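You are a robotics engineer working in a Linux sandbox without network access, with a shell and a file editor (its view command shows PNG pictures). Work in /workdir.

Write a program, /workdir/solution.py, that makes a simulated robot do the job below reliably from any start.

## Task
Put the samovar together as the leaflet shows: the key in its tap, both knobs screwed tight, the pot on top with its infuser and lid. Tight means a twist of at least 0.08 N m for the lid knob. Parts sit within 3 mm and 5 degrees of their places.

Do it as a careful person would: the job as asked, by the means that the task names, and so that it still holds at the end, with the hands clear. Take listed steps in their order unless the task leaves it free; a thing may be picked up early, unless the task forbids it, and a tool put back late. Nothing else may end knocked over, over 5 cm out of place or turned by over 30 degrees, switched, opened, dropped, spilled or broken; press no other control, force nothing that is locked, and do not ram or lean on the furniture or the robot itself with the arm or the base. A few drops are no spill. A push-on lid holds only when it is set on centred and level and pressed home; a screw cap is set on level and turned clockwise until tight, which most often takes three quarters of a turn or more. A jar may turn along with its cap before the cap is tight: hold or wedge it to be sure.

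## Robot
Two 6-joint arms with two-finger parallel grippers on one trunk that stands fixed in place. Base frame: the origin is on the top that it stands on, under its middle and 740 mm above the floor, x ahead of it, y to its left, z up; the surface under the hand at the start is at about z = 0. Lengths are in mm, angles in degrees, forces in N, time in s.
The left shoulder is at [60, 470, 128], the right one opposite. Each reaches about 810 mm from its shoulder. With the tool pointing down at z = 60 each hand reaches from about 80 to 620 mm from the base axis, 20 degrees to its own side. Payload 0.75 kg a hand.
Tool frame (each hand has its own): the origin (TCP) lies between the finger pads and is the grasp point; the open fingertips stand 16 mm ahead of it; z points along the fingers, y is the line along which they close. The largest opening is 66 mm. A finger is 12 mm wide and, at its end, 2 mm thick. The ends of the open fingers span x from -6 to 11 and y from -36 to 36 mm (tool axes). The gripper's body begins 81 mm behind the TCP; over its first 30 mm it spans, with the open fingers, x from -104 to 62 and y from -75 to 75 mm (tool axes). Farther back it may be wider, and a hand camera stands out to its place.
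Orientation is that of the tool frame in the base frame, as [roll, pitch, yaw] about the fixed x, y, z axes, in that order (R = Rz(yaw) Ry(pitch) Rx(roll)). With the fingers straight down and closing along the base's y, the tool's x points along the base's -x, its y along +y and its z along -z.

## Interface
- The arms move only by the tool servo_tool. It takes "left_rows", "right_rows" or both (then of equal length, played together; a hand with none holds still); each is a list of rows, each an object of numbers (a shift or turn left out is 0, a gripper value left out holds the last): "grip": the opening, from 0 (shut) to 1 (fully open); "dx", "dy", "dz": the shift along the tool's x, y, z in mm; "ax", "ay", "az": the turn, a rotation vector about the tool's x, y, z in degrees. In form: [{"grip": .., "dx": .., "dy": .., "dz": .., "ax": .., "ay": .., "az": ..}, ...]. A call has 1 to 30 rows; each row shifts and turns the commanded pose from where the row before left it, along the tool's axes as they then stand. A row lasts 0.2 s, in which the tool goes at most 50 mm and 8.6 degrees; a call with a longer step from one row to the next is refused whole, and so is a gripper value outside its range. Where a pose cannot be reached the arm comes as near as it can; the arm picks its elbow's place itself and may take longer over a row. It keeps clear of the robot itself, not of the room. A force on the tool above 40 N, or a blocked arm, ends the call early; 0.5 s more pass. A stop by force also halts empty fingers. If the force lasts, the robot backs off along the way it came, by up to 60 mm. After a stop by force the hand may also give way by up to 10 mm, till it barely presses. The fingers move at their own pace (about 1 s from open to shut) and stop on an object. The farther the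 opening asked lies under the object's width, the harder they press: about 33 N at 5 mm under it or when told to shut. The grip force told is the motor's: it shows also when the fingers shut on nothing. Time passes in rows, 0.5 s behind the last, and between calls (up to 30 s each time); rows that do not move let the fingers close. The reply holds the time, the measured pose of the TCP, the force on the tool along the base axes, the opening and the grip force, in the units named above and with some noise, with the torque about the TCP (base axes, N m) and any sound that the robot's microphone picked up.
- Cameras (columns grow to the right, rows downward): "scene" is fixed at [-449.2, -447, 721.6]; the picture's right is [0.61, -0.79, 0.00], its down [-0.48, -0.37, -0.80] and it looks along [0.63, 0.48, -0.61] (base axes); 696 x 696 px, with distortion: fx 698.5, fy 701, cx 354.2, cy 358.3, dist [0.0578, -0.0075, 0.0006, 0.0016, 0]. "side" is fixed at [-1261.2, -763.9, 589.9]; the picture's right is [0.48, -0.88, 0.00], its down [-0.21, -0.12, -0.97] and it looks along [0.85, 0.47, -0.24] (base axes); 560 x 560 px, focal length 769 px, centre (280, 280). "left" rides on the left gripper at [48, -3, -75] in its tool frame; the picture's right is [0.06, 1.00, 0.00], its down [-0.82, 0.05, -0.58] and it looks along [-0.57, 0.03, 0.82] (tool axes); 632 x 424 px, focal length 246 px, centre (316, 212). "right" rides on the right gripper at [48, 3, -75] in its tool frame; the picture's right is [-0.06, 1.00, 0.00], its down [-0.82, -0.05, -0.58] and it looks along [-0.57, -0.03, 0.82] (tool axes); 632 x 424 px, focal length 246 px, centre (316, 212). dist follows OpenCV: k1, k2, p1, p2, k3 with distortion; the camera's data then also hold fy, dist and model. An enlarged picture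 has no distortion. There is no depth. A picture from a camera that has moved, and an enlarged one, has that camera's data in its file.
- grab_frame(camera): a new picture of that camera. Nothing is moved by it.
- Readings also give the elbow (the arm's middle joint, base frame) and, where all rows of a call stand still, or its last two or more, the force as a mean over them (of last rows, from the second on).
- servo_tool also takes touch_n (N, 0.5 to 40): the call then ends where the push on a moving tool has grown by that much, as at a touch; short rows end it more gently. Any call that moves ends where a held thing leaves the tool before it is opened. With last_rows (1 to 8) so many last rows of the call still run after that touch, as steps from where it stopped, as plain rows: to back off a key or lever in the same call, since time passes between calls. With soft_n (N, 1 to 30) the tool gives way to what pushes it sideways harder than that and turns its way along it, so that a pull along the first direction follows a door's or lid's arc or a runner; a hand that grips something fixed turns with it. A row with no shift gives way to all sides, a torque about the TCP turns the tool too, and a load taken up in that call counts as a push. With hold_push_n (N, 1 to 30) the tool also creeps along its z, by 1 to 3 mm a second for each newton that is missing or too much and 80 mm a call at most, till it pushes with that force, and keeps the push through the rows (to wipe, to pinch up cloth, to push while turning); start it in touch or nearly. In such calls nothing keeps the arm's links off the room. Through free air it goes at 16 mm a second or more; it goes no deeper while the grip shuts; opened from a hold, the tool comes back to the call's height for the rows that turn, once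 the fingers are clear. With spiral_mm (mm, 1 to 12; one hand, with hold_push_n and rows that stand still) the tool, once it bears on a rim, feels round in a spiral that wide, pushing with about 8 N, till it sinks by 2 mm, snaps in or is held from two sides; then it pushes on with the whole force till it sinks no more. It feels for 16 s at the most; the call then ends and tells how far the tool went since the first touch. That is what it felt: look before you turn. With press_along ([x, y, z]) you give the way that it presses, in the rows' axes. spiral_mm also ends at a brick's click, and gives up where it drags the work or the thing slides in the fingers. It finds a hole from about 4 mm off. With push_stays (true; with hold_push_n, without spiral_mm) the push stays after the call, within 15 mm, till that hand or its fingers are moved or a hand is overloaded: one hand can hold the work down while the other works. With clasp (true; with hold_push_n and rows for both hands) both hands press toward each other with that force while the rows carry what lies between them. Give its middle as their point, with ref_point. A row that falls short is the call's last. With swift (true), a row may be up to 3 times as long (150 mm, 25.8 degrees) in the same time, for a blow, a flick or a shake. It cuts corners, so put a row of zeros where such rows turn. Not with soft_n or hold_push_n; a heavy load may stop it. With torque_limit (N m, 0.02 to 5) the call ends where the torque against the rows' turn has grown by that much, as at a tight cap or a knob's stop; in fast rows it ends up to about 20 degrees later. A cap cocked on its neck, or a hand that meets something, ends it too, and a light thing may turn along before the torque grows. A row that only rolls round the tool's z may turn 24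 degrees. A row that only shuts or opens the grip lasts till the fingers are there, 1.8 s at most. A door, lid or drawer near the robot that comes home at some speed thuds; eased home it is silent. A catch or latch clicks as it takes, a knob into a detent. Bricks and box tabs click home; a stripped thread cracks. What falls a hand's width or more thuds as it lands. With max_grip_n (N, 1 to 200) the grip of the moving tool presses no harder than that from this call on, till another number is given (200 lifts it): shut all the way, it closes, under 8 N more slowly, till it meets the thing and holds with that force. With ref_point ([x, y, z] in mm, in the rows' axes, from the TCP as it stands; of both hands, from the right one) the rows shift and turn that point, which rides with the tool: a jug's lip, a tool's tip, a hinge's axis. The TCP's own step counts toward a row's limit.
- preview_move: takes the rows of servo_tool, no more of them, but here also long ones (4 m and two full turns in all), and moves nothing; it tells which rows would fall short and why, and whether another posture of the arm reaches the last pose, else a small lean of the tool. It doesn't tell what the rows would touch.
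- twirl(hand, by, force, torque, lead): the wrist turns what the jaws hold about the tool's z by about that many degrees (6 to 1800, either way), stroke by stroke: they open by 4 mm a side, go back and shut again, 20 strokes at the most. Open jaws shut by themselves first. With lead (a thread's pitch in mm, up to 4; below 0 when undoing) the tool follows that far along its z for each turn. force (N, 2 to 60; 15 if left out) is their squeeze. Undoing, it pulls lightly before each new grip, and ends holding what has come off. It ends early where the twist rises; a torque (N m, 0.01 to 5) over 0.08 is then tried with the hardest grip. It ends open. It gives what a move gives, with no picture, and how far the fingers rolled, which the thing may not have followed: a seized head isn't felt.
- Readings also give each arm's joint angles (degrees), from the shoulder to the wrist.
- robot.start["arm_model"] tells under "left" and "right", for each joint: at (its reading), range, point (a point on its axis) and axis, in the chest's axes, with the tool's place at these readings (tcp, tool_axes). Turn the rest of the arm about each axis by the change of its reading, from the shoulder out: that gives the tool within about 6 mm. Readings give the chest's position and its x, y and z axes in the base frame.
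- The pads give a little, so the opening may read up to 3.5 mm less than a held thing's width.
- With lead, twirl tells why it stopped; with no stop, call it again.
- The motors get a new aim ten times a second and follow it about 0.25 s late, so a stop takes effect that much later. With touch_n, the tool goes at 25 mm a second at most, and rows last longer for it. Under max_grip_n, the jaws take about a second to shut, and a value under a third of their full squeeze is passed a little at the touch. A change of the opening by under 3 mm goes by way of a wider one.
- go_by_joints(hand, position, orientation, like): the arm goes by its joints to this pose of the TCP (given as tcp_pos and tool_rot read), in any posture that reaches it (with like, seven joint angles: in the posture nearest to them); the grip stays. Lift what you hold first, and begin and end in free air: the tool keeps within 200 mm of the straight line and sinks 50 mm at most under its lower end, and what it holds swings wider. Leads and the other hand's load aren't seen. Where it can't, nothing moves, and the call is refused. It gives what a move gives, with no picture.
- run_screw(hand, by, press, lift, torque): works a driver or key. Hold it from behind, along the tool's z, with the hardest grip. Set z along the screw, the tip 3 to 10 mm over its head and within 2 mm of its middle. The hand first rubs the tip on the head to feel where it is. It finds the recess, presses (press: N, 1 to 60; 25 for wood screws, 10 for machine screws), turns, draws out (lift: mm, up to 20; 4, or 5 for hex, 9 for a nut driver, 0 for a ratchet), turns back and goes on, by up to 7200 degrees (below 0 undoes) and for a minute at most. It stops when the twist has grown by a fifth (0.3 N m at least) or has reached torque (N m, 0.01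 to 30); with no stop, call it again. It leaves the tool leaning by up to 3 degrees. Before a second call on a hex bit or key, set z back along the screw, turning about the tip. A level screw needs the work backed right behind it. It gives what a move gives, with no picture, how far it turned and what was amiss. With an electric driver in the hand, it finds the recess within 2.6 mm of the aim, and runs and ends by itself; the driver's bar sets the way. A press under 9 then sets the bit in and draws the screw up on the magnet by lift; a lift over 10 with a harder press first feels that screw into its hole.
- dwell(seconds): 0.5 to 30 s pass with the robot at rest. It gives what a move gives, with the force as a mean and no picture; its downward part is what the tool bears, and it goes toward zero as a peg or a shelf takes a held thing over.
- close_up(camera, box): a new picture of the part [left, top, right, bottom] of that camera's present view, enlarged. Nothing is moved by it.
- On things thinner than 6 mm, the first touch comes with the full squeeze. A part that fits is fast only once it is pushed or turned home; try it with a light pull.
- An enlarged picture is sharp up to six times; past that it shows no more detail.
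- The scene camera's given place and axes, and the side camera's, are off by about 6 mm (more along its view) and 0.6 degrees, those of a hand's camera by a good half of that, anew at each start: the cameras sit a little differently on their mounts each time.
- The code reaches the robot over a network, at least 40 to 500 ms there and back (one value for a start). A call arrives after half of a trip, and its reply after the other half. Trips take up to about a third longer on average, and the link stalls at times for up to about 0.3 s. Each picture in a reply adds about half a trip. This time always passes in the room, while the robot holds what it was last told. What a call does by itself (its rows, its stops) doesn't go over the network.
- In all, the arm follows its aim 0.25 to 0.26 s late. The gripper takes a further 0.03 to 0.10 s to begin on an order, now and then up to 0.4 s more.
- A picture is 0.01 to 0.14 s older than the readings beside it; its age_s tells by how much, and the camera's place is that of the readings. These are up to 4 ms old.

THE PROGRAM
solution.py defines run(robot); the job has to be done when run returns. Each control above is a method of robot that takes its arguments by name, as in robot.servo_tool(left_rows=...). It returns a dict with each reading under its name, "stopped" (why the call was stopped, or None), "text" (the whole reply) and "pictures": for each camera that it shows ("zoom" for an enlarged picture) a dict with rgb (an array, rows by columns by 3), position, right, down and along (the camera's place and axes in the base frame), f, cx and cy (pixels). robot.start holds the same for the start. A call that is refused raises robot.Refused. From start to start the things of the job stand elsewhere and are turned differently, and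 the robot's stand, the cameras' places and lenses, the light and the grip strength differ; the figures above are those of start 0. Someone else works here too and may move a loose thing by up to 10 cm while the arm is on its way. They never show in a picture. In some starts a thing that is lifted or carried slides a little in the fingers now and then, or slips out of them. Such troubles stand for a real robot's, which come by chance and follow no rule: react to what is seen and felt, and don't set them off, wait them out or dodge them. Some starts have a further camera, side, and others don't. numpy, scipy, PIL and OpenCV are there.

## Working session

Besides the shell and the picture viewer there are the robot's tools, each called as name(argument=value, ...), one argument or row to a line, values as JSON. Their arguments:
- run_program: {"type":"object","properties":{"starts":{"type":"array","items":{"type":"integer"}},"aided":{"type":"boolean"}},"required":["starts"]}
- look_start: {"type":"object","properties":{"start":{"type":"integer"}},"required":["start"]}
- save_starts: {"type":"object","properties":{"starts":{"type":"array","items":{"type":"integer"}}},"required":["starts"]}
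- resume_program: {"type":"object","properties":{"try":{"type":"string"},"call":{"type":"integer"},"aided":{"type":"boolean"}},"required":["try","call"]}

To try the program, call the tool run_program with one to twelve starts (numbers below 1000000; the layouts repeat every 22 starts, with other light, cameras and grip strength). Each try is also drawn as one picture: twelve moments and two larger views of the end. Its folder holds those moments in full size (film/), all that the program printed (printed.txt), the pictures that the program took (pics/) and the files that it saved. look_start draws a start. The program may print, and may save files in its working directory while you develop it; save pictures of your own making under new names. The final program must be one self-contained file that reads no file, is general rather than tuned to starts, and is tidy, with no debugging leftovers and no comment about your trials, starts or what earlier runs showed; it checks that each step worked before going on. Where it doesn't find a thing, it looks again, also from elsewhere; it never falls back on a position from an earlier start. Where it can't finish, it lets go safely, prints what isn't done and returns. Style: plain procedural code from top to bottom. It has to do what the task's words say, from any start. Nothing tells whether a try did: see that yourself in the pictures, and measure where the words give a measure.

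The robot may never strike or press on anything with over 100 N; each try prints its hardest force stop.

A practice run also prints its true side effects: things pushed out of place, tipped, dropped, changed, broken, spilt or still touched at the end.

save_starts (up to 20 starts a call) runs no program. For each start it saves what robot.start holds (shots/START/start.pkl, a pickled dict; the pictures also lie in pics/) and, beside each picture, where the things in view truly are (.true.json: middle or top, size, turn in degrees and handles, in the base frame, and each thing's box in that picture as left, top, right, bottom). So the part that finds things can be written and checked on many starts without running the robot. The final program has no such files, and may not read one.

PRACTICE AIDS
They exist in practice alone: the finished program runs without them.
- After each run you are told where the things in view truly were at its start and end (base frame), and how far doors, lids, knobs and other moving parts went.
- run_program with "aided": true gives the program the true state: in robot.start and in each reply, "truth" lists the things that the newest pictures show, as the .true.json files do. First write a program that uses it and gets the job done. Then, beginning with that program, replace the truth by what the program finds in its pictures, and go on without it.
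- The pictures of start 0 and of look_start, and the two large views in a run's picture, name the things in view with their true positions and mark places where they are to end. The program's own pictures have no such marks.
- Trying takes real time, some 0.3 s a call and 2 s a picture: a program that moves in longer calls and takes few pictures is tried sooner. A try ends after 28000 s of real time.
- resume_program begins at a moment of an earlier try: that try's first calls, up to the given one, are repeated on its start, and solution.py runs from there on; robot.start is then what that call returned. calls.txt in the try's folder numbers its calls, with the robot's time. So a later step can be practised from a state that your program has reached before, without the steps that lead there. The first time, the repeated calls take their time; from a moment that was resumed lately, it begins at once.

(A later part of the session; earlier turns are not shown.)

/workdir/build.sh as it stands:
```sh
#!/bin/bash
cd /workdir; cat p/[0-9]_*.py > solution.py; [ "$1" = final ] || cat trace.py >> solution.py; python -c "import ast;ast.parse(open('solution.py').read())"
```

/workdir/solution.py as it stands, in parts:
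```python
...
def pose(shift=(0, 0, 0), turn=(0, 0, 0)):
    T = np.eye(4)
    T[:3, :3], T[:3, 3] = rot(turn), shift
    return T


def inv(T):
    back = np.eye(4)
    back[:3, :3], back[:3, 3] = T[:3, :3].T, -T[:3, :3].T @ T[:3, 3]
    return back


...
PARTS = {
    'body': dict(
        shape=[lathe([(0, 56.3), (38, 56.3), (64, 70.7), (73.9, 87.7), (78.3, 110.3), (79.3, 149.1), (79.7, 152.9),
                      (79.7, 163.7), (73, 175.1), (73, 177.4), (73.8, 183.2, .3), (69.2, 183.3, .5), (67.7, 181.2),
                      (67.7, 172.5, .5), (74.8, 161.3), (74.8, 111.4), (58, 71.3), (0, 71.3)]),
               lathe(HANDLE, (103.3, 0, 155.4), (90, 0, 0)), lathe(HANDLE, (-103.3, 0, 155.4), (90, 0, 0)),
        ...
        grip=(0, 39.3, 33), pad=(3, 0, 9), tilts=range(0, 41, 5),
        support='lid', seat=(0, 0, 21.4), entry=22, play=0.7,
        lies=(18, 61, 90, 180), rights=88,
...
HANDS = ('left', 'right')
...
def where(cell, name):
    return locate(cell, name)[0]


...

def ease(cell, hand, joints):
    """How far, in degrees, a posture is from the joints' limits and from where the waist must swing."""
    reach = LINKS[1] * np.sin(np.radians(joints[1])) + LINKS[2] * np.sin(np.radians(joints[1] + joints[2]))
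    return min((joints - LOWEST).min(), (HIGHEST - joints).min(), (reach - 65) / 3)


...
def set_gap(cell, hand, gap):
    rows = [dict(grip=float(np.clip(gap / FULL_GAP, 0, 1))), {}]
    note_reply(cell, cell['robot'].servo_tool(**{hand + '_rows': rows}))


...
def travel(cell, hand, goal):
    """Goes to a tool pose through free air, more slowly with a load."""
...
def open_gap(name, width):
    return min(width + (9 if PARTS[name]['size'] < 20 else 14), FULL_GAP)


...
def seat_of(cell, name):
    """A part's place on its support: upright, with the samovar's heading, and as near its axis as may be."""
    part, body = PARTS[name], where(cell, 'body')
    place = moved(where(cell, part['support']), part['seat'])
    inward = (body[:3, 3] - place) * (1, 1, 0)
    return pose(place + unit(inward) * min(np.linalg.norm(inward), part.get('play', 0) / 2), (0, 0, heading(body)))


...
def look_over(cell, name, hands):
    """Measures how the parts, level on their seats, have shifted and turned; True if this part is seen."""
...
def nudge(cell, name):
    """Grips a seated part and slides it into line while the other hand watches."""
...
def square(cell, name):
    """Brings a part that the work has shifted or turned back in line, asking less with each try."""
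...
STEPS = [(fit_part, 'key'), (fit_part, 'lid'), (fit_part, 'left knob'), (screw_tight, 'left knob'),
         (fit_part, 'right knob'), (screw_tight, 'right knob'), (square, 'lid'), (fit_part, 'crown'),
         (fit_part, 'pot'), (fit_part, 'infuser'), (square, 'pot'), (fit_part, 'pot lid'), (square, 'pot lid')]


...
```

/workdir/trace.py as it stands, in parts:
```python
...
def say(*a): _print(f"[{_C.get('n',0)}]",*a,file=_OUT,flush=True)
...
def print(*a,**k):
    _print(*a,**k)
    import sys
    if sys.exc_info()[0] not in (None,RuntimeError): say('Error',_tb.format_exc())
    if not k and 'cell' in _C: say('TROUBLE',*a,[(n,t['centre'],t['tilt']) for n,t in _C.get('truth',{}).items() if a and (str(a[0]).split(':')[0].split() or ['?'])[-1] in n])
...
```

```bash
cd /workdir && cat drop_test.py; echo ------; cat drop_key.py; echo ------; cat drop_stat.py; echo -----; cat summ.py; echo ----; cat tr.sh; for r in 026 027 028 029 030 031; do echo "== $r"; for d in runs/${r}_start*; do echo "$(basename $d): $(grep -c DROP $d/trace.txt) $(tr '\n' ';' < $d/printed.txt | cut -c1-200)"; done; done
```

```text
# ---- development only: lets chosen parts fall during their carry
STEPS=[s for s in STEPS if s[0] is fit_part]
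_DROP={}
_bh,_tv,_at=bring_home,travel,attempt
def bring_home(cell,hand,name,turn):
    if not _DROP:
        st=cell['robot'].start; rng=_DROP['rng']=np.random.default_rng(int(abs(st['left_tcp_pos'][0]*10+st['right_tcp_pos'][1]*1000))+_SEED)
        for n,p in _ODDS.items(): _DROP[n]=rng.uniform()<p
    if _DROP.get(name):
        _DROP[name]=False; real=drive; got=[]
        globals()['drive']=lambda c,h,ps,**k: got.extend(ps)
        try: travel(cell,hand,pose((0,0,PARTS[name]['entry']+25))@seat_of(cell,name)@turn@inv(cell['pose'][name]))
        finally: globals()['drive']=real
        k=int(_DROP['rng'].uniform(0,_UPTO)*(len(got)-3))+1; drive(cell,hand,got[:k]+[got[k-1]])
        set_gap(cell,hand,open_gap(name,cell['width'])); say('DROP',name,k,len(got),where(cell,name)[:3,3])
        raise RuntimeError('DROPPED')
    _bh(cell,hand,name,turn)
def attempt(cell,step,name,tries):
    ok=_at(cell,step,name,min(tries,6)); say('STEP',name,ok)
    return ok or name in('key','left knob','right knob','pot lid')
_SEED,_UPTO=1,0.42
_ODDS={'key':1,'left knob':.6,'right knob':.6,'crown':.6,'pot':.7,'infuser':.8,'pot lid':1}
------


# ---- development only: lets the key fall on its holder
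STEPS=STEPS[:1]
_DROP={}
_bh,_at=bring_home,attempt
def bring_home(cell,hand,name,turn):
    if not _DROP:
        st=cell['robot'].start; _DROP.update(rng=np.random.default_rng(int(abs(st['left_tcp_pos'][0]*10+st['right_tcp_pos'][1]*1000))+_SEED),left=_N)
    if _DROP['left']:
        _DROP['left']-=1; rng=_DROP['rng']; G=inv(cell['pose'][name]); H=where(cell,'holder')[:3,3]; cyl=obstacles(cell,hand,[name])
        off=np.r_[unit(rng.normal(size=2))*rng.uniform(4,12),rng.uniform(30,50)]; lean_=pose(turn=np.r_[rng.normal(size=2)*6,0])
        Ts=[pose(H+off)@lean_@pose(turn=(0,0,a)) for a in range(0,360,15)]
        T=max(Ts,key=lambda T:grip_merit(cell,hand,name,T,G,20,cyl)+rng.uniform(0,4))
        travel(cell,hand,T@G)
        set_gap(cell,hand,open_gap(name,cell['width'])); say('DROP',name,where(cell,name)[:3,3])
        raise RuntimeError('DROPPED')
    _bh(cell,hand,name,turn)
def attempt(cell,step,name,tries):
    ok=_at(cell,step,name,min(tries,6)); say('STEP',name,ok)
    return ok
_fp=find_part
def find_part(cell,name):
    try: _fp(cell,name)
    except RuntimeError:
        _DROP['nf']=_DROP.get('nf',0)+1
        if _DROP['nf']>=1: STEPS.clear(); globals()['survey']=lambda *a:None
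        raise
_SEED,_N=1,1
------

# ---- development only: where do dropped parts end?
_TN={'pot':'flowered samovar pot','pot lid':'china pot lid','crown':'samovar crown','infuser':'tea infuser','left knob':'lid knob','right knob':'lid knob','lid':'samovar lid','key':'tap key'}
def _nominal(cell,n): return where(cell,'body') if n=='body' else _nominal(cell,PARTS[n]['support'])@pose(PARTS[n]['seat'])
_SH=[]
def _keep(cell,hand,pic,tag,r=None):
    import copy
    _SH.append(dict(tag=tag,hand=hand,pic=dict(pic,rgb=cv2.imencode('.jpg',pic['rgb'],[1,97,cv2.IMWRITE_JPEG_SAMPLING_FACTOR,cv2.IMWRITE_JPEG_SAMPLING_FACTOR_444])[1]),cell=copy.deepcopy({k:v for k,v in cell.items() if k not in('robot','reply')}),truth=dict(_C['truth'])))
def _run(robot):
    cell=new_cell(robot); rng=np.random.default_rng(int(abs(robot.start['left_tcp_pos'][0]*10+robot.start['right_tcp_pos'][1]*1000)))
    prepare(cell); dropped=[]
    for name,p in (('key',1),('lid',.3),('left knob',1),('right knob',1),('crown',.6),('pot',.8),('infuser',1),('pot lid',1)):
        try:
            if rng.uniform()>p and PARTS[name]['support'] in cell['pose']:
                fit_part(cell,name); continue
            pick_up(cell,name); hand=cell['parent'][name]; seat=_nominal(cell,name); turn=plan_turn(cell,hand,name,seat)
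            real=drive; got=[]
            globals()['drive']=lambda c,h,ps,**k: got.extend(ps)
            try: travel(cell,hand,pose((0,0,PARTS[name]['entry']+25))@seat@turn@inv(cell['pose'][name]))
            finally: globals()['drive']=real
            k=int(rng.uniform(0,len(got)-2))+1; drive(cell,hand,got[:k]+[got[k-1]]); at=where(cell,name)[:3,3]
            set_gap(cell,hand,open_gap(name)); heard=[l for l in cell['reply']['text'].split('\n') if 'heard' in l]; forget(cell,name); cell['task']=None
            r=robot.dwell(seconds=4); heard+=[l for l in r['text'].split('\n') if 'heard' in l]
            glide(cell,hand,where(cell,hand)@pose((0,0,-30))); dropped.append(name)
            say('DROP',name,k,len(got),at,heard); _C.setdefault('drops',[]).append((name,k,len(got),at.round().tolist(),heard))
        except (RuntimeError,robot.Refused) as e: say('TROUBLE',name,e); attempt(cell,lambda c,n:None,name,1)
    for hand in HANDS:
        park(cell,OTHER[hand])
        for x,y in SURVEY:
            goal=vantage(cell,hand,(x,y*SIDE[hand],0),250,(10,0,20,-10,30))
            if goal is not None:
                try: travel(cell,hand,goal)
                except RuntimeError: continue
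                pic=photo(cell,hand); _keep(cell,hand,pic,'whole')
                view=inv(where(cell,hand+' camera'))
                for n,t in list(_C['truth'].items()):
                    c=moved(view,t['centre'])
                    if t['name'] in [_TN[d] for d in dropped] and t['tilt']>15 and np.linalg.norm(c)<300 and in_view(pic,c[None],screens_for(cell,hand,None))[0]:
                        _keep(cell,hand,photo(cell,hand,c,max(max(t['size'])/2+15,55)),n)
        park(cell,hand)
    robot.grab_frame(camera='scene')
    _pk.dump(dict(shots=_SH,drops=_C.get('drops'),truth=_C['truth']),open('drops.pkl','wb'))
-----
import sys,glob,re
for f in sorted(sum((glob.glob(f'/workdir/runs/{r}_start*/trace.txt') for r in sys.argv[1:]),[])):
    L=open(f).read().split('\n'); print('==',f.split('/')[-2],'nudges',sum('nudge' in a and 'nudge' not in b and 'LINE' not in a for a,b in zip([l for l in L if 'nudge' in l or 'LINE' in l],['']+[l for l in L if 'nudge' in l or 'LINE' in l])),'lowered',sum('lowered' in l for l in L))
    for l in [l for l in L if ('TROUBLE' in l and 'put together' not in l) or 'Error' in l or ('!!' in l and 'torque grew' not in l)][:10]: print('   ',l[:170])
    E=[l for l in L if 'LINE' in l]
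    if E: print('   ',re.sub(r'(lid|crown|pot|infuser) [-0-9.,/]+ ',r'\1 ',E[-1].split('True')[-1]))
----
#!/bin/bash
# brief trace: tr.sh RUN START [regex] [width]
grep -E "SEAT|TROUBLE|lowered|!!|Error|${3:-XXXX}" runs/$1_start$2/trace.txt | grep -v "the torque grew" | cut -c1-${4:-200} | head -60
== 026
026_start1: 0 The samovar is put together.;
026_start10: 0 The samovar is put together.;
026_start12: 0 The samovar is put together.;
026_start13: 0 right knob: it is not seen to sit right;right knob: it was not found;right knob: it was not found;right knob: it was not found;right knob: it was not found;right knob: it was not found;Not done: right
026_start16: 0 lid: stopped in row 10 (left hand): the held thing left the tool; the commanded pose is now the measured one;crown: a pose was out of reach;crown: a pose was out of reach;crown: a pose was out of reac
026_start17: 0 The samovar is put together.;
026_start18: 0 right knob: it is no longer where it was;The samovar is put together.;
026_start20: 0 crown: stopped in row 13 (right hand): the held thing left the tool; the commanded pose is now the measured one;The samovar is put together.;
026_start21: 0 right knob: it is not seen to sit right;right knob: it is no longer where it was;right knob: it was not found;right knob: it was not found;right knob: it was not found;right knob: it was not found;Not
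026_start3: 0 The samovar is put together.;
026_start4: 0 The samovar is put together.;
026_start6: 0 The samovar is put together.;
== 027
027_start13: 0 The samovar is put together.;
027_start16: 0 right knob: it is no longer where it was;right knob: it is no longer where it was;right knob: it is no longer where it was;^^^^^^^^^^^^^^^^^^^^^^^^^^^^^^^^^^^^^^^^^^^^^^^^^^^^^^^^^^^^^^^;  File "solut
027_start21: 0 infuser: it is no longer where it was;The samovar is put together.;
027_start22: 0 The samovar is put together.;
027_start24: 0 left knob: it is no longer where it was;The samovar is put together.;
027_start27: 0 The samovar is put together.;
027_start28: 0 The samovar is put together.;
027_start29: 0 The samovar is put together.;
027_start30: 0 The samovar is put together.;
027_start31: 0 pot: stopped in row 11 (right hand): the held thing left the tool; the commanded pose is now the measured one;pot: things beside it have been moved;The samovar is put together.;
027_start33: 0 pot: stopped in row 10 (right hand): the held thing left the tool; the commanded pose is now the measured one;The samovar is put together.;
027_start36: 0 The samovar is put together.;
== 028
028_start16: 0 The samovar is put together.;
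028_start22: 0 The samovar is put together.;
028_start27: 0 The samovar is put together.;
028_start29: 0 The samovar is put together.;
028_start36: 0 The samovar is put together.;
== 029
029_start100: 0 right knob: row 1 steps farther than a row can; nothing moved;right knob: stopped in row 5 (left hand): the force on the tool passed its limit at 72 N (the readings are from after the stop); the comma
029_start101: 0 The samovar is put together.;
029_start102: 0 The samovar is put together.;
029_start103: 0 lid: stopped in row 10 (left hand): the held thing left the tool; the commanded pose is now the measured one;The samovar is put together.;
029_start104: 0 key: it did not go into its place;key: it did not go into its place;key: 'symmetry';key: 'symmetry';key: 'symmetry';key: 'symmetry';left: 'symmetry';left: 'symmetry';left: 'symmetry';right: 'symmetry'
029_start105: 0 The samovar is put together.;
029_start106: 0 The samovar is put together.;
029_start107: 0 The samovar is put together.;
029_start108: 0 The samovar is put together.;
029_start109: 0 crown: it is no longer where it was;The samovar is put together.;
029_start110: 0 key: it is not seen in the hand;left knob: things beside it have been moved;The samovar is put together.;
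029_start111: 0 The samovar is put together.;
== 030
030_start112: 0 left knob: it is no longer where it was;The samovar is put together.;
030_start113: 0 The samovar is put together.;
030_start114: 0 pot lid: it is no longer where it was;The samovar is put together.;
030_start115: 0 The samovar is put together.;
030_start116: 0 The samovar is put together.;
030_start117: 0 The samovar is put together.;
030_start122: 0 right knob: a pose was out of reach;The samovar is put together.;
030_start123: 0 pot: stopped in row 17 (right hand): the held thing left the tool; the commanded pose is now the measured one;infuser: the grip missed;infuser: it is no longer where it was;The samovar is put together
030_start126: 0 The samovar is put together.;
030_start127: 0 The samovar is put together.;
030_start138: 0 key: it did not go into its place;The samovar is put together.;
030_start160: 0 crown: stopped in row 10 (right hand): the held thing left the tool; the commanded pose is now the measured one;crown: it is no longer where it was;crown: no grip is in reach;crown: no grip is in reac
== 031
031_start170: 10 key: DROPPED;key: it was not found;key: it was not found;key: it was not found;key: it was not found;key: it was not found;left knob: DROPPED;left knob: the grip missed;left knob: the grip missed;righ
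031_start171: 10 key: DROPPED;crown: DROPPED;pot: DROPPED;infuser: DROPPED;pot lid: DROPPED;The samovar is put together.;
031_start172: 10 key: DROPPED;left knob: DROPPED;crown: DROPPED;infuser: DROPPED;pot lid: DROPPED;The samovar is put together.;
031_start173: 10 key: DROPPED;right knob: DROPPED;right knob: no grip suits its place;right knob: no grip suits its place;right knob: no grip suits its place;right knob: no grip suits its place;right knob: no grip sui
031_start174: 8 key: DROPPED;right knob: DROPPED;right knob: it is no longer where it was;crown: DROPPED;pot: DROPPED;pot: no grip is in reach;pot: it is no longer where it was;pot: no grip is in reach;pot: no grip i
031_start175: 8 key: DROPPED;right knob: DROPPED;pot: DROPPED;pot lid: DROPPED;The samovar is put together.;
031_start176: 14 key: DROPPED;left knob: DROPPED;right knob: DROPPED;crown: DROPPED;crown: it is no longer where it was;pot: DROPPED;infuser: DROPPED;pot lid: DROPPED;The samovar is put together.;
031_start177: 6 key: DROPPED;key: no grip is in reach;key: it was not found;key: no grip is in reach;key: no grip is in reach;key: no grip is in reach;left knob: no grip is in reach;left knob: no grip is in reach;lef
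```

```bash
cd /workdir && for r in 032 033 037; do echo "== $r"; for d in runs/${r}_start*; do echo "$(basename $d): $(tail -1 $d/calls.txt) | $(tr '\n' ';' < $d/printed.txt | cut -c1-200)"; done; done; ls -ld --time-style=+%H:%M runs/03[0-7]_start* | awk '{print $6,$7}' | awk '{split($2,a,"_"); if(!(a[1] in s)){s[a[1]]=$1}; if($1>e[a[1]])e[a[1]]=$1; if($1<s[a[1]])s[a[1]]=$1} END{for(k in s)print k,s[k],e[k]}' | sort
```

```text
== 032
032_start200: 784 1105.2 s servo_tool | The samovar is put together.;
032_start201: 755 1193.9 s servo_tool | right knob: it is no longer where it was;The samovar is put together.;
032_start202: 766 1146.3 s servo_tool | The samovar is put together.;
032_start203: 738 1051.0 s servo_tool | The samovar is put together.;
032_start204: 785 1317.0 s servo_tool | right knob: it is no longer where it was;The samovar is put together.;
032_start205: 814 1445.4 s servo_tool | lid: it is not seen in the hand;The samovar is put together.;
032_start206: 907 1699.3 s servo_tool | lid: stopped in row 9 (left hand): the held thing left the tool; the commanded pose is now the measured one;The samovar is put together.;
032_start207: 811 1291.6 s servo_tool | The samovar is put together.;
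032_start208: 865 1211.2 s servo_tool | The samovar is put together.;
032_start209: 816 1330.6 s servo_tool | The samovar is put together.;
032_start210: 845 1297.6 s servo_tool | lid: stopped in row 8 (left hand): the held thing left the tool; the commanded pose is now the measured one;The samovar is put together.;
032_start211: 850 1493.3 s servo_tool | The samovar is put together.;
== 033
033_start212: 756 1096.3 s servo_tool | The samovar is put together.;
033_start213: 780 1327.7 s servo_tool | The samovar is put together.;
033_start214: 826 1549.4 s servo_tool | crown: stopped in row 9 (right hand): the held thing left the tool; the commanded pose is now the measured one;The samovar is put together.;
033_start215: 1123 2263.1 s servo_tool | key: it is not seen in the hand;key: it was not found;key: it was not found;key: it was not found;key: it was not found;key: it was not found;key: it was not found;key: it was not found;Not done: key,
033_start216: 965 1451.7 s servo_tool | The samovar is put together.;
033_start217: 743 1226.2 s servo_tool | The samovar is put together.;
033_start218: 744 1118.5 s servo_tool | The samovar is put together.;
033_start219: 820 1317.3 s servo_tool | The samovar is put together.;
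033_start220: 845 1246.9 s servo_tool | right knob: it is no longer where it was;The samovar is put together.;
033_start221: 868 1368.1 s servo_tool | right knob: it is no longer where it was;The samovar is put together.;
033_start222: 759 1165.3 s servo_tool | The samovar is put together.;
033_start223: 826 1238.6 s servo_tool | The samovar is put together.;
== 037
037_start224: 838 1158.0 s servo_tool | The samovar is put together.;
037_start225: 799 1392.9 s servo_tool | The samovar is put together.;
037_start226: 837 1502.1 s servo_tool | The samovar is put together.;
037_start227: 838 1238.5 s servo_tool | infuser: it is no longer where it was;The samovar is put together.;
037_start228: 780 1271.9 s servo_tool | right knob: it is no longer where it was;The samovar is put together.;
037_start229: 826 1390.1 s servo_tool | The samovar is put together.;
037_start230: 850 1280.2 s servo_tool | lid: stopped in row 9 (left hand): the held thing left the tool; the commanded pose is now the measured one;The samovar is put together.;
037_start231: 755 1167.9 s servo_tool | The samovar is put together.;
037_start232: 846 1177.8 s servo_tool | The samovar is put together.;
037_start233: 787 1127.8 s servo_tool | The samovar is put together.;
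037_start234: 893 1346.2 s servo_tool | The samovar is put together.;
037_start235: 841 1580.4 s servo_tool | The samovar is put together.;
runs/030 16:18 16:31
runs/031 17:39 18:54
runs/032 19:21 19:32
runs/033 20:06 20:31
runs/034 21:08 21:33
runs/035 22:12 22:37
runs/036 23:19 23:28
runs/037 00:23 00:33
```

```bash
cd /workdir && python - <<'EOF'
import glob,re,numpy as np
D={}
for f in sorted(glob.glob('runs/0[23][09]_start*/trace.txt')):
    for l in open(f):
        if 'LINE' in l and 'True' in l:
            for part in l.split('True')[1].split('|'):
                m=re.match(r' *([a-z ]+) ([-0-9.]+),([-0-9.]+)\S* \(([-0-9.]+),([-0-9.]+)',part)
                if m: D.setdefault((l.split('LINE')[1].split('True')[0].strip(),m[1]),[]).append([float(x) for x in m.groups()[1:]])
for k,v in D.items():
    v=np.array(v); e=v[:,:2]-v[:,2:]; e=e[np.abs(e).max(1)<6]
    print(k,len(v),'bias',e.mean(0).round(2),'sd',e.std(0).round(2),'mean truth',np.median(v[:,2:],0).round(2),'est>1.2: %.2f'%(np.hypot(*v[:,:2].T)>1.2).mean(),'>1.5: %.2f'%(np.hypot(*v[:,:2].T)>1.5).mean())
EOF
grep -h "held thing left" -A1 runs/0{26,27,29,30}_start*/trace.txt | grep -E "TROUBLE" | cut -c1-260; ./tr.sh 030 160 'confirm|plan|REST' 220 | tail -32
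```

```text
('lid', 'lid') 86 bias [ 0.05 -0.12] sd [0.8  0.42] mean truth [-0.4  0.2] est>1.2: 0.30 >1.5: 0.17
('pot', 'lid') 38 bias [-0.01 -0.04] sd [0.45 0.41] mean truth [0.05 0.7 ] est>1.2: 0.32 >1.5: 0.08
('pot', 'crown') 38 bias [ 0.11 -0.16] sd [0.8  0.42] mean truth [-0.1  0.7] est>1.2: 0.63 >1.5: 0.32
('pot', 'pot') 38 bias [-0.28 -0.11] sd [0.53 0.49] mean truth [ 0.  -0.2] est>1.2: 0.53 >1.5: 0.42
('pot', 'infuser') 38 bias [ 0.04 -0.19] sd [0.49 0.49] mean truth [-0.35  0.65] est>1.2: 0.61 >1.5: 0.42
('pot lid', 'lid') 23 bias [-0.1  -0.05] sd [0.6  0.42] mean truth [-0.1  0.7] est>1.2: 0.39 >1.5: 0.09
('pot lid', 'crown') 23 bias [-0.18 -0.04] sd [1.03 0.57] mean truth [-0.1  0.7] est>1.2: 0.52 >1.5: 0.43
('pot lid', 'pot') 23 bias [-0.77 -0.24] sd [0.69 0.51] mean truth [ 0.  -0.2] est>1.2: 0.39 >1.5: 0.39
('pot lid', 'infuser') 23 bias [-0.07 -0.5 ] sd [0.76 0.57] mean truth [-0.6  0.7] est>1.2: 0.39 >1.5: 0.17
('pot lid', 'pot lid') 23 bias [-0.09 -0.36] sd [0.58 0.5 ] mean truth [-0.1  0.7] est>1.2: 0.30 >1.5: 0.26
[115] TROUBLE lid: stopped in row 10 (left hand): the held thing left the tool; the commanded pose is now the measured one [('samovar lid', [205.0, 295.0, 26.0], 0), ('china pot lid', [187.0, -331.0, 21.0], 0), ('lid knob7', [72.0, 350.0, 18.0], 0), ('lid knob
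[476] TROUBLE crown: stopped in row 13 (right hand): the held thing left the tool; the commanded pose is now the measured one [('samovar crown', [162.0, -146.0, 30.0], 25)]
[503] TROUBLE pot: stopped in row 11 (right hand): the held thing left the tool; the commanded pose is now the measured one [('flowered samovar pot', [192.0, -204.0, 46.0], 67), ('china pot lid', [169.0, -330.0, 21.0], 0)]
[469] TROUBLE pot: stopped in row 10 (right hand): the held thing left the tool; the commanded pose is now the measured one [('flowered samovar pot', [238.0, -263.0, 44.0], 0), ('china pot lid', [164.0, -324.0, 21.0], 0)]
[133] TROUBLE lid: stopped in row 10 (left hand): the held thing left the tool; the commanded pose is now the measured one [('samovar lid', [186.0, 280.0, 26.0], 0), ('china pot lid', [180.0, -331.0, 21.0], 0), ('lid knob7', [56.0, 344.0, 18.0], 0), ('lid knob
[611] TROUBLE pot: stopped in row 17 (right hand): the held thing left the tool; the commanded pose is now the measured one [('flowered samovar pot', [204.0, -200.0, 47.0], 67), ('china pot lid', [203.0, -330.0, 21.0], 0)]
[528] TROUBLE crown: stopped in row 10 (right hand): the held thing left the tool; the commanded pose is now the measured one [('samovar crown', [96.0, -215.0, 24.0], 0)]
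[302] plan left right knob tilt -35 tool 35 joints [-86.2   8.3 132.6   4.   73.6   0.6]
[339] lowered 0.3
[349] SEAT right knob [-0.  -0.8  3.7  2.8] lean 0.6 lidyaw 2.8 TRUTH samov:230,-3,0/-83/0 key:151,-12,80/97/0 lid:265,3,176/-80/0 knob7:275,-53,189/85/0 knob8:256,58,186/-58/0
[444] SEAT right knob [ 0.2 -0.3  0.1 -1.1] lean 0.5 lidyaw -1.1 TRUTH samov:230,-3,0/-83/0 key:151,-12,80/97/0 lid:266,3,176/-85/0 knob7:271,-53,186/84/0 knob8:262,59,186/-63/0
[459] plan left lid tilt 15 tool 15 joints [-66.   31.6  53.6  -0.4  79.5   2.8]
[495] SEAT lid [-0.8  0.1  0.5 -0.1] lean 0.1 lidyaw -0.1 TRUTH samov:230,-3,0/-83/0 key:151,-12,80/97/0 lid:266,3,176/-84/0 knob7:272,-53,186/86/0 knob8:260,59,186/-61/0
[510] plan right crown tilt 15 tool 15 joints [  77.7    0.6  129.2   15.8   59.7 -136.4]
[528] !! servo_tool stopped in row 10 (right hand): the held thing left the tool; the commanded pose is now the measured one ['stopped in row 10 (right hand): the held thing left the tool; the commanded pose is now the m
[528] TROUBLE crown: stopped in row 10 (right hand): the held thing left the tool; the commanded pose is now the measured one [('samovar crown', [96.0, -215.0, 24.0], 0)]
[535] confirm right crown False [  61.5 -223.    27.2] 61 
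[536] confirm right crown True [  57.7 -177.    43. ] 90 (array([  86.7, -227. ,   40.5]), np.float64(-179.4), 'lean', 69.4, [([96.0, -215.0, 24.0], 0)])
[536] plan right crown tilt 45 tool 27 joints [ 85.7  20.3 101.   11.8  82.1 -13.6]
[540] confirm right crown False [  86.7 -227.    40.5] 69 
[540] TROUBLE crown: it is no longer where it was [('samovar crown', [96.0, -215.0, 24.0], 0)]
[543] confirm right crown False [  89.  -235.    41.8] 180 
[544] confirm right crown False [  35. -197.   43.] 90 
[545] confirm right crown False [  70.3 -216.1   27.2] 61 
[548] confirm right crown False [221.  -69.7  43. ] 90 
[549] confirm right crown True [ 247.7 -116.1   27.2] 61 (array([251.9, -77.5,  19.8]), np.float64(-177.3), 'lean', 48.3, [([96.0, -215.0, 24.0], 0)])
[549] plan right crown None
[550] plan left crown None
[550] TROUBLE crown: no grip is in reach [('samovar crown', [96.0, -215.0, 24.0], 0)]
[550] plan right crown None
[550] plan left crown None
[550] TROUBLE crown: no grip is in reach [('samovar crown', [96.0, -215.0, 24.0], 0)]
[550] plan right crown None
[550] plan left crown None
[550] TROUBLE crown: no grip is in reach [('samovar crown', [96.0, -215.0, 24.0], 0)]
[550] plan right crown None
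[550] plan left crown None
[550] TROUBLE crown: no grip is in reach [('samovar crown', [96.0, -215.0, 24.0], 0)]
[550] TROUBLE Not done: crown, pot, infuser, pot lid []
```

```bash
cd /workdir && for s in 170 173 174 177; do echo "=== $s"; grep -E "TROUBLE|DROP |STEP" runs/031_start$s/trace.txt | cut -c1-210; done; nproc
```

```text
=== 170
[100] DROP key 1 15 [ 61.7 231.2  58.4]
[100] TROUBLE key: DROPPED [('tap key', [97.0, 277.0, 16.0], 76)]
[243] TROUBLE key: it was not found [('tap key', [97.0, 277.0, 16.0], 76)]
[384] TROUBLE key: it was not found [('tap key', [97.0, 277.0, 16.0], 76)]
[525] TROUBLE key: it was not found [('tap key', [97.0, 277.0, 16.0], 76)]
[666] TROUBLE key: it was not found [('tap key', [97.0, 277.0, 16.0], 76)]
[807] TROUBLE key: it was not found [('tap key', [97.0, 277.0, 16.0], 76)]
[807] STEP key False
[912] STEP lid True
[994] DROP left knob 7 20 [118.3 206.2 146.1]
[994] TROUBLE left knob: DROPPED [('lid knob7', [72.0, 351.0, 18.0], 0), ('lid knob8', [164.0, 204.0, 15.0], 90)]
[1025] TROUBLE left knob: the grip missed [('lid knob7', [73.0, 353.0, 18.0], 0), ('lid knob8', [164.0, 206.0, 15.0], 90)]
[1041] TROUBLE left knob: the grip missed [('lid knob7', [73.0, 356.0, 18.0], 0), ('lid knob8', [164.0, 208.0, 15.0], 90)]
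[1205] STEP left knob True
[1285] TROUBLE right knob: the fingers did not get to it [('lid knob7', [86.0, 368.0, 18.0], 0), ('lid knob8', [241.0, 92.0, 203.0], 0)]
[1355] TROUBLE right knob: a pose was out of reach [('lid knob7', [86.0, 368.0, 18.0], 0), ('lid knob8', [241.0, 92.0, 203.0], 0)]
[1437] TROUBLE right knob: the fingers did not get to it [('lid knob7', [86.0, 368.0, 18.0], 0), ('lid knob8', [241.0, 92.0, 203.0], 0)]
[1470] TROUBLE right knob: a pose was out of reach [('lid knob7', [86.0, 368.0, 18.0], 0), ('lid knob8', [241.0, 92.0, 203.0], 0)]
[1489] TROUBLE right knob: the fingers did not get to it [('lid knob7', [86.0, 368.0, 18.0], 0), ('lid knob8', [241.0, 92.0, 203.0], 0)]
[1498] TROUBLE right knob: a pose was out of reach [('lid knob7', [86.0, 368.0, 18.0], 0), ('lid knob8', [241.0, 92.0, 203.0], 0)]
[1498] STEP right knob False
[1519] DROP crown 2 26 [  97.  -304.5   59.7]
[1519] TROUBLE crown: DROPPED [('samovar crown', [94.0, -301.0, 24.0], 0)]
[1591] STEP crown True
[1610] DROP pot 4 23 [ 265.4 -208.7   97.9]
[1610] TROUBLE pot: DROPPED [('flowered samovar pot', [261.0, -211.0, 44.0], 0), ('china pot lid', [187.0, -331.0, 21.0], 0)]
[1668] STEP pot True
[1683] DROP infuser 10 27 [ 162.4 -135.   223.4]
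[1683] TROUBLE infuser: DROPPED [('tea infuser', [169.0, -46.0, 25.0], 83)]
[1693] TROUBLE infuser: no grip is in reach [('tea infuser', [169.0, -46.0, 25.0], 84)]
[1699] TROUBLE infuser: no grip is in reach [('tea infuser', [169.0, -46.0, 25.0], 84)]
[1705] TROUBLE infuser: no grip is in reach [('tea infuser', [169.0, -46.0, 25.0], 84)]
[1711] TROUBLE infuser: no grip is in reach [('tea infuser', [169.0, -46.0, 25.0], 84)]
[1717] TROUBLE infuser: no grip is in reach [('tea infuser', [169.0, -46.0, 25.0], 84)]
[1717] STEP infuser False
[1717] STEP left True
[1717] STEP right True
[1717] TROUBLE Not done: infuser, pot lid []
=== 173
[74] DROP key 6 19 [ 48.3 126.1 126. ]
[74] TROUBLE key: DROPPED [('tap key', [53.0, 126.0, 30.0], 0)]
[124] STEP key True
[167] STEP lid True
[214] STEP left knob True
[231] DROP right knob 7 29 [ 60.  155.2 124.1]
[231] TROUBLE right knob: DROPPED [('lid knob7', [259.0, 51.0, 203.0], 0), ('lid knob8', [102.0, -82.0, 11.0], 81)]
[549] TROUBLE right knob: no grip suits its place [('lid knob7', [259.0, 51.0, 203.0], 0), ('lid knob8', [109.0, -81.0, 10.0], 79)]
[782] TROUBLE right knob: no grip suits its place [('lid knob7', [259.0, 51.0, 203.0], 0), ('lid knob8', [118.0, -72.0, 10.0], 87)]
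[1020] TROUBLE right knob: no grip suits its place [('lid knob7', [259.0, 51.0, 203.0], 0), ('lid knob8', [115.0, -76.0, 10.0], 87)]
[1279] TROUBLE right knob: no grip suits its place [('lid knob7', [259.0, 51.0, 203.0], 0), ('lid knob8', [116.0, -74.0, 10.0], 87)]
[1536] TROUBLE right knob: no grip suits its place [('lid knob7', [259.0, 51.0, 203.0], 0), ('lid knob8', [122.0, -70.0, 10.0], 87)]
[1536] STEP right knob False
[1555] DROP crown 8 25 [  99.9 -181.5  152.9]
[1555] TROUBLE crown: DROPPED [('samovar crown', [106.0, -183.0, 171.0], 8)]
[1695] STEP crown True
[1713] TROUBLE pot: stopped in row 10 (right hand): the held thing left the tool; the commanded pose is now the measured one [('flowered samovar pot', [238.0, -267.0, 46.0], 67), ('china pot lid', [166.0, -329.
[1788] TROUBLE pot: stopped in row 6 (right hand): the held thing left the tool; the commanded pose is now the measured one [('flowered samovar pot', [259.0, -6.0, 260.0], 0), ('china pot lid', [166.0, -329.0, 
[1795] STEP pot True
[1811] DROP infuser 6 26 [ 179.7 -172.   138.4]
[1811] TROUBLE infuser: DROPPED [('tea infuser', [213.0, -277.0, 30.0], 84)]
[1883] STEP infuser True
[1900] DROP pot lid 10 29 [ 301.6 -238.7  169.9]
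[1900] TROUBLE pot lid: DROPPED [('samovar lid', [260.0, -4.0, 198.0], 0), ('china pot lid', [370.0, -256.0, 15.0], 132), ('lid knob7', [260.0, 52.0, 203.0], 0), ('lid knob8', [122.0, -70.0, 10.0], 87)]
[2004] STEP pot lid True
[2005] STEP left True
[2006] STEP right True
[2006] TROUBLE The samovar is put together. []
=== 174
[66] DROP key 5 20 [ 66.  160.2 109.7]
[66] TROUBLE key: DROPPED [('tap key', [95.0, 203.0, 14.0], 101)]
[205] STEP key True
[247] STEP lid True
[298] STEP left knob True
[316] DROP right knob 8 35 [152.1 163.6 142.7]
[316] TROUBLE right knob: DROPPED [('lid knob7', [260.0, 50.0, 203.0], 0), ('lid knob8', [157.0, 203.0, 18.0], 180)]
[332] TROUBLE right knob: it is no longer where it was [('lid knob7', [260.0, 50.0, 203.0], 0), ('lid knob8', [157.0, 203.0, 18.0], 180)]
[425] STEP right knob True
[442] DROP crown 1 26 [  76.4 -306.9   53.4]
[442] TROUBLE crown: DROPPED [('samovar crown', [80.0, -306.0, 24.0], 0)]
[520] STEP crown True
[537] DROP pot 10 28 [ 380.3 -212.2  217.3]
[537] TROUBLE pot: DROPPED [('flowered samovar pot', [199.0, -243.0, 44.0], 180), ('china pot lid', [168.0, -332.0, 21.0], 0)]
[612] TROUBLE pot: no grip is in reach [('flowered samovar pot', [199.0, -243.0, 44.0], 180), ('china pot lid', [168.0, -332.0, 21.0], 0)]
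[697] TROUBLE pot: it is no longer where it was [('flowered samovar pot', [199.0, -243.0, 44.0], 180), ('china pot lid', [168.0, -332.0, 21.0], 0)]
[710] TROUBLE pot: no grip is in reach [('flowered samovar pot', [199.0, -243.0, 44.0], 180), ('china pot lid', [168.0, -332.0, 21.0], 0)]
[761] TROUBLE pot: no grip is in reach [('flowered samovar pot', [199.0, -243.0, 44.0], 180), ('china pot lid', [168.0, -332.0, 21.0], 0)]
[769] TROUBLE pot: no grip is in reach [('flowered samovar pot', [199.0, -243.0, 44.0], 180), ('china pot lid', [168.0, -332.0, 21.0], 0)]
[769] STEP pot False
[769] STEP left True
[769] STEP right True
[769] TROUBLE Not done: pot, infuser, pot lid []
=== 177
[70] DROP key 1 19 [ 48.  225.   56.4]
[70] TROUBLE key: DROPPED [('tap key', [84.0, 262.0, 14.0], 100)]
[86] TROUBLE key: no grip is in reach [('tap key', [83.0, 262.0, 13.0], 99)]
[225] TROUBLE key: it was not found [('tap key', [83.0, 262.0, 13.0], 99)]
[239] TROUBLE key: no grip is in reach [('tap key', [83.0, 262.0, 13.0], 99)]
[254] TROUBLE key: no grip is in reach [('tap key', [83.0, 262.0, 13.0], 99)]
[267] TROUBLE key: no grip is in reach [('tap key', [83.0, 262.0, 13.0], 99)]
[267] STEP key False
[352] STEP lid True
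[354] TROUBLE left knob: no grip is in reach [('lid knob7', [92.0, 338.0, 18.0], 0), ('lid knob8', [87.0, 289.0, 18.0], 0)]
[361] TROUBLE left knob: no grip is in reach [('lid knob7', [92.0, 338.0, 18.0], 0), ('lid knob8', [87.0, 289.0, 18.0], 0)]
[368] TROUBLE left knob: no grip is in reach [('lid knob7', [92.0, 338.0, 18.0], 0), ('lid knob8', [87.0, 289.0, 18.0], 0)]
[375] TROUBLE left knob: no grip is in reach [('lid knob7', [92.0, 338.0, 18.0], 0), ('lid knob8', [87.0, 289.0, 18.0], 0)]
[382] TROUBLE left knob: no grip is in reach [('lid knob7', [92.0, 338.0, 18.0], 0), ('lid knob8', [87.0, 289.0, 18.0], 0)]
[389] TROUBLE left knob: no grip is in reach [('lid knob7', [92.0, 338.0, 18.0], 0), ('lid knob8', [87.0, 289.0, 18.0], 0)]
[389] STEP left knob False
[447] STEP right knob True
[496] STEP crown True
[514] DROP pot 3 29 [ 302.2 -242.9   83.4]
[514] TROUBLE pot: DROPPED [('flowered samovar pot', [247.0, -265.0, 48.0], 73), ('china pot lid', [204.0, -332.0, 21.0], 0)]
[630] STEP pot True
[646] DROP infuser 6 29 [ 186.9 -266.8  151.8]
[646] TROUBLE infuser: DROPPED [('tea infuser', [134.0, -34.0, 29.0], 92)]
[692] TROUBLE infuser: it is no longer where it was [('tea infuser', [156.0, 9.0, 25.0], 83)]
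[735] TROUBLE infuser: it is no longer where it was [('tea infuser', [156.0, 9.0, 25.0], 83)]
[765] TROUBLE infuser: it is no longer where it was [('tea infuser', [156.0, 9.0, 25.0], 83)]
[795] TROUBLE infuser: it is no longer where it was [('tea infuser', [156.0, 9.0, 25.0], 83)]
[817] TROUBLE infuser: it is no longer where it was [('tea infuser', [156.0, 9.0, 25.0], 83)]
[817] STEP infuser False
[817] STEP left True
[818] STEP right True
[818] TROUBLE Not done: infuser, pot lid []
2
```

```bash
cd /workdir && diff -r p p_037 && python - <<'EOF'
import re,glob
for f in glob.glob('p/*.py'):
    s=o=open(f).read()
    s=s.replace('ease(cell, hand, ','ease(')
    s=s.replace("support='lid', seat=(0, 0, 21.4), entry=22, play=0.7,","support='lid', seat=(0, 0, 21.4), entry=22, play=0.7, within=1.6,")
    s=s.replace("""(square, 'lid'), (fit_part, 'crown'),
         (fit_part, 'pot'), (fit_part, 'infuser'), (square, 'pot'), (fit_part, 'pot lid'), (square, 'pot lid')]""",
"""(square, 'lid'), (fit_part, 'crown'),
         (square, 'crown'), (fit_part, 'pot'), (fit_part, 'infuser'), (square, 'pot'), (fit_part, 'pot lid'),
         (square, 'pot lid')]""")
    if s!=o: open(f,'w').write(s)
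EOF
diff -r p p_037
cat > drop_heavy.py <<'EOF'


# ---- development only: lets the heavier parts fall during their carry, and always nudges the crown
def _force(cell,name):
    if not _DROP.get('nudged'):
        _DROP['nudged']=1; look_over(cell,name,HANDS); nudge(cell,name)
    square(cell,name)
STEPS=[(fit_part,'lid'),(fit_part,'crown'),(_force,'crown'),(fit_part,'pot'),(fit_part,'infuser'),(square,'pot')]
_DROP={}
_bh,_at,_dr=bring_home,attempt,drive
def drive(c,h,ps,**k):
    if _C['n']>_MAX if 'n' in _C else 0: raise RuntimeError('OUT OF CALLS')
    return _dr(c,h,ps,**k)
def bring_home(cell,hand,name,turn):
    if not _DROP:
        st=cell['robot'].start; rng=_DROP['rng']=np.random.default_rng(int(abs(st['left_tcp_pos'][0]*10+st['right_tcp_pos'][1]*1000))+_SEED)
        for n,p in _ODDS.items(): _DROP[n]=rng.uniform()<p
    if _DROP.get(name):
        _DROP[name]=False; real=drive; got=[]
        globals()['drive']=lambda c,h,ps,**k: got.extend(ps)
        try: travel(cell,hand,pose((0,0,PARTS[name]['entry']+25))@seat_of(cell,name)@turn@inv(cell['pose'][name]))
        finally: globals()['drive']=real
        k=min(int(_DROP['rng'].uniform(*_ROWS)),len(got)-3); drive(cell,hand,got[:k]+[got[k-1]])
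        set_gap(cell,hand,open_gap(name,cell['width'])); say('DROP',name,k,len(got),where(cell,name)[:3,3])
        raise RuntimeError('DROPPED')
    _bh(cell,hand,name,turn)
def attempt(cell,step,name,tries):
    ok=_at(cell,step,name,min(tries,5)); say('STEP',name,ok)
    return ok
_SEED,_ROWS,_MAX=1,(4,13),750
_ODDS={'lid':.6,'crown':.8,'pot':.8,'infuser':.4}
EOF
./build.sh && cat drop_heavy.py >> solution.py && python -c "import solution" && rm -f trace.txt; grep -h -B3 "held thing left" runs/0{26,27,29,30}_start*/trace.txt | grep -E "turn|travel|!!" | cut -c1-110
```

```text
diff -r p/2_parts.py p_037/2_parts.py
102c102
<         support='lid', seat=(0, 0, 21.4), entry=22, play=0.7, within=1.6,
---
>         support='lid', seat=(0, 0, 21.4), entry=22, play=0.7,
diff -r p/6_moving.py p_037/6_moving.py
74c74
< def ease(joints):
---
> def ease(cell, hand, joints):
161c161
<     nodes = np.array([*ends, *(joints for joints in nodes if ease(joints) > -3 and is_free(joints))])
---
>     nodes = np.array([*ends, *(joints for joints in nodes if ease(cell, hand, joints) > -3 and is_free(joints))])
196,197c196,197
<     least = min(ease(arm['joints']) - 1, -3)
<     path = list(takewhile(lambda joints: ease(joints) > least, path)) or [arm['joints']]
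---
>     least = min(ease(cell, hand, arm['joints']) - 1, -3)
>     path = list(takewhile(lambda joints: ease(cell, hand, joints) > least, path)) or [arm['joints']]
246c246
<                 margin = min(ease(joints) - 2, room(cell, hand, joints, points, cylinders) - 25)
---
>                 margin = min(ease(cell, hand, joints) - 2, room(cell, hand, joints, points, cylinders) - 25)
diff -r p/7_job.py p_037/7_job.py
132c132
<         margin = min(margin, ease(joints))
---
>         margin = min(margin, ease(cell, hand, joints))
707,708c707
<          (square, 'crown'), (fit_part, 'pot'), (fit_part, 'infuser'), (square, 'pot'), (fit_part, 'pot lid'),
<          (square, 'pot lid')]
---
>          (fit_part, 'pot'), (fit_part, 'infuser'), (square, 'pot'), (fit_part, 'pot lid'), (square, 'pot lid')]
[115] !! servo_tool stopped in row 10 (left hand): the held thing left the tool; the commanded pose is now the
[474] turn right crown -20 joints [64.  36.8 40.9 -4.6 91.9  3.3]
[475] travel left [216.1 118.4 331.3] miss [0.4 1.6 1.9 0.6 0.1 0.2]
[476] !! servo_tool stopped in row 13 (right hand): the held thing left the tool; the commanded pose is now th
[501] turn right pot 0 joints [67.7 23.1 50.7 -1.  81.6 11.4]
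[502] travel left [205.9 113.7 349.5] miss [-4.4  0.6  2.4  1.1 -0.1  0.5]
[503] !! servo_tool stopped in row 11 (right hand): the held thing left the tool; the commanded pose is now th
[469] !! servo_tool stopped in row 10 (right hand): the held thing left the tool; the commanded pose is now th
[133] !! servo_tool stopped in row 10 (left hand): the held thing left the tool; the commanded pose is now the
[60] !! servo_tool stopped in row 1 (left hand): the held thing left the tool; the commanded pose is now the m
[609] turn right pot 0 joints [69.9 28.9 44.7  2.3 76.2 -9.3]
[610] travel left [189.4 157.6 350.1] miss [ 0.1 -1.2 -4.6  0.7 -0.7  0.6]
[611] !! servo_tool stopped in row 17 (right hand): the held thing left the tool; the commanded pose is now th
[526] turn right crown -90 joints [64.5 29.7 52.2 -3.9 84.  31. ]
[527] travel left [216.  118.7 331. ] miss [-1.3 -0.7 -1.3  0.4 -0.2  0.1]
[528] !! servo_tool stopped in row 10 (right hand): the held thing left the tool; the commanded pose is now th
```

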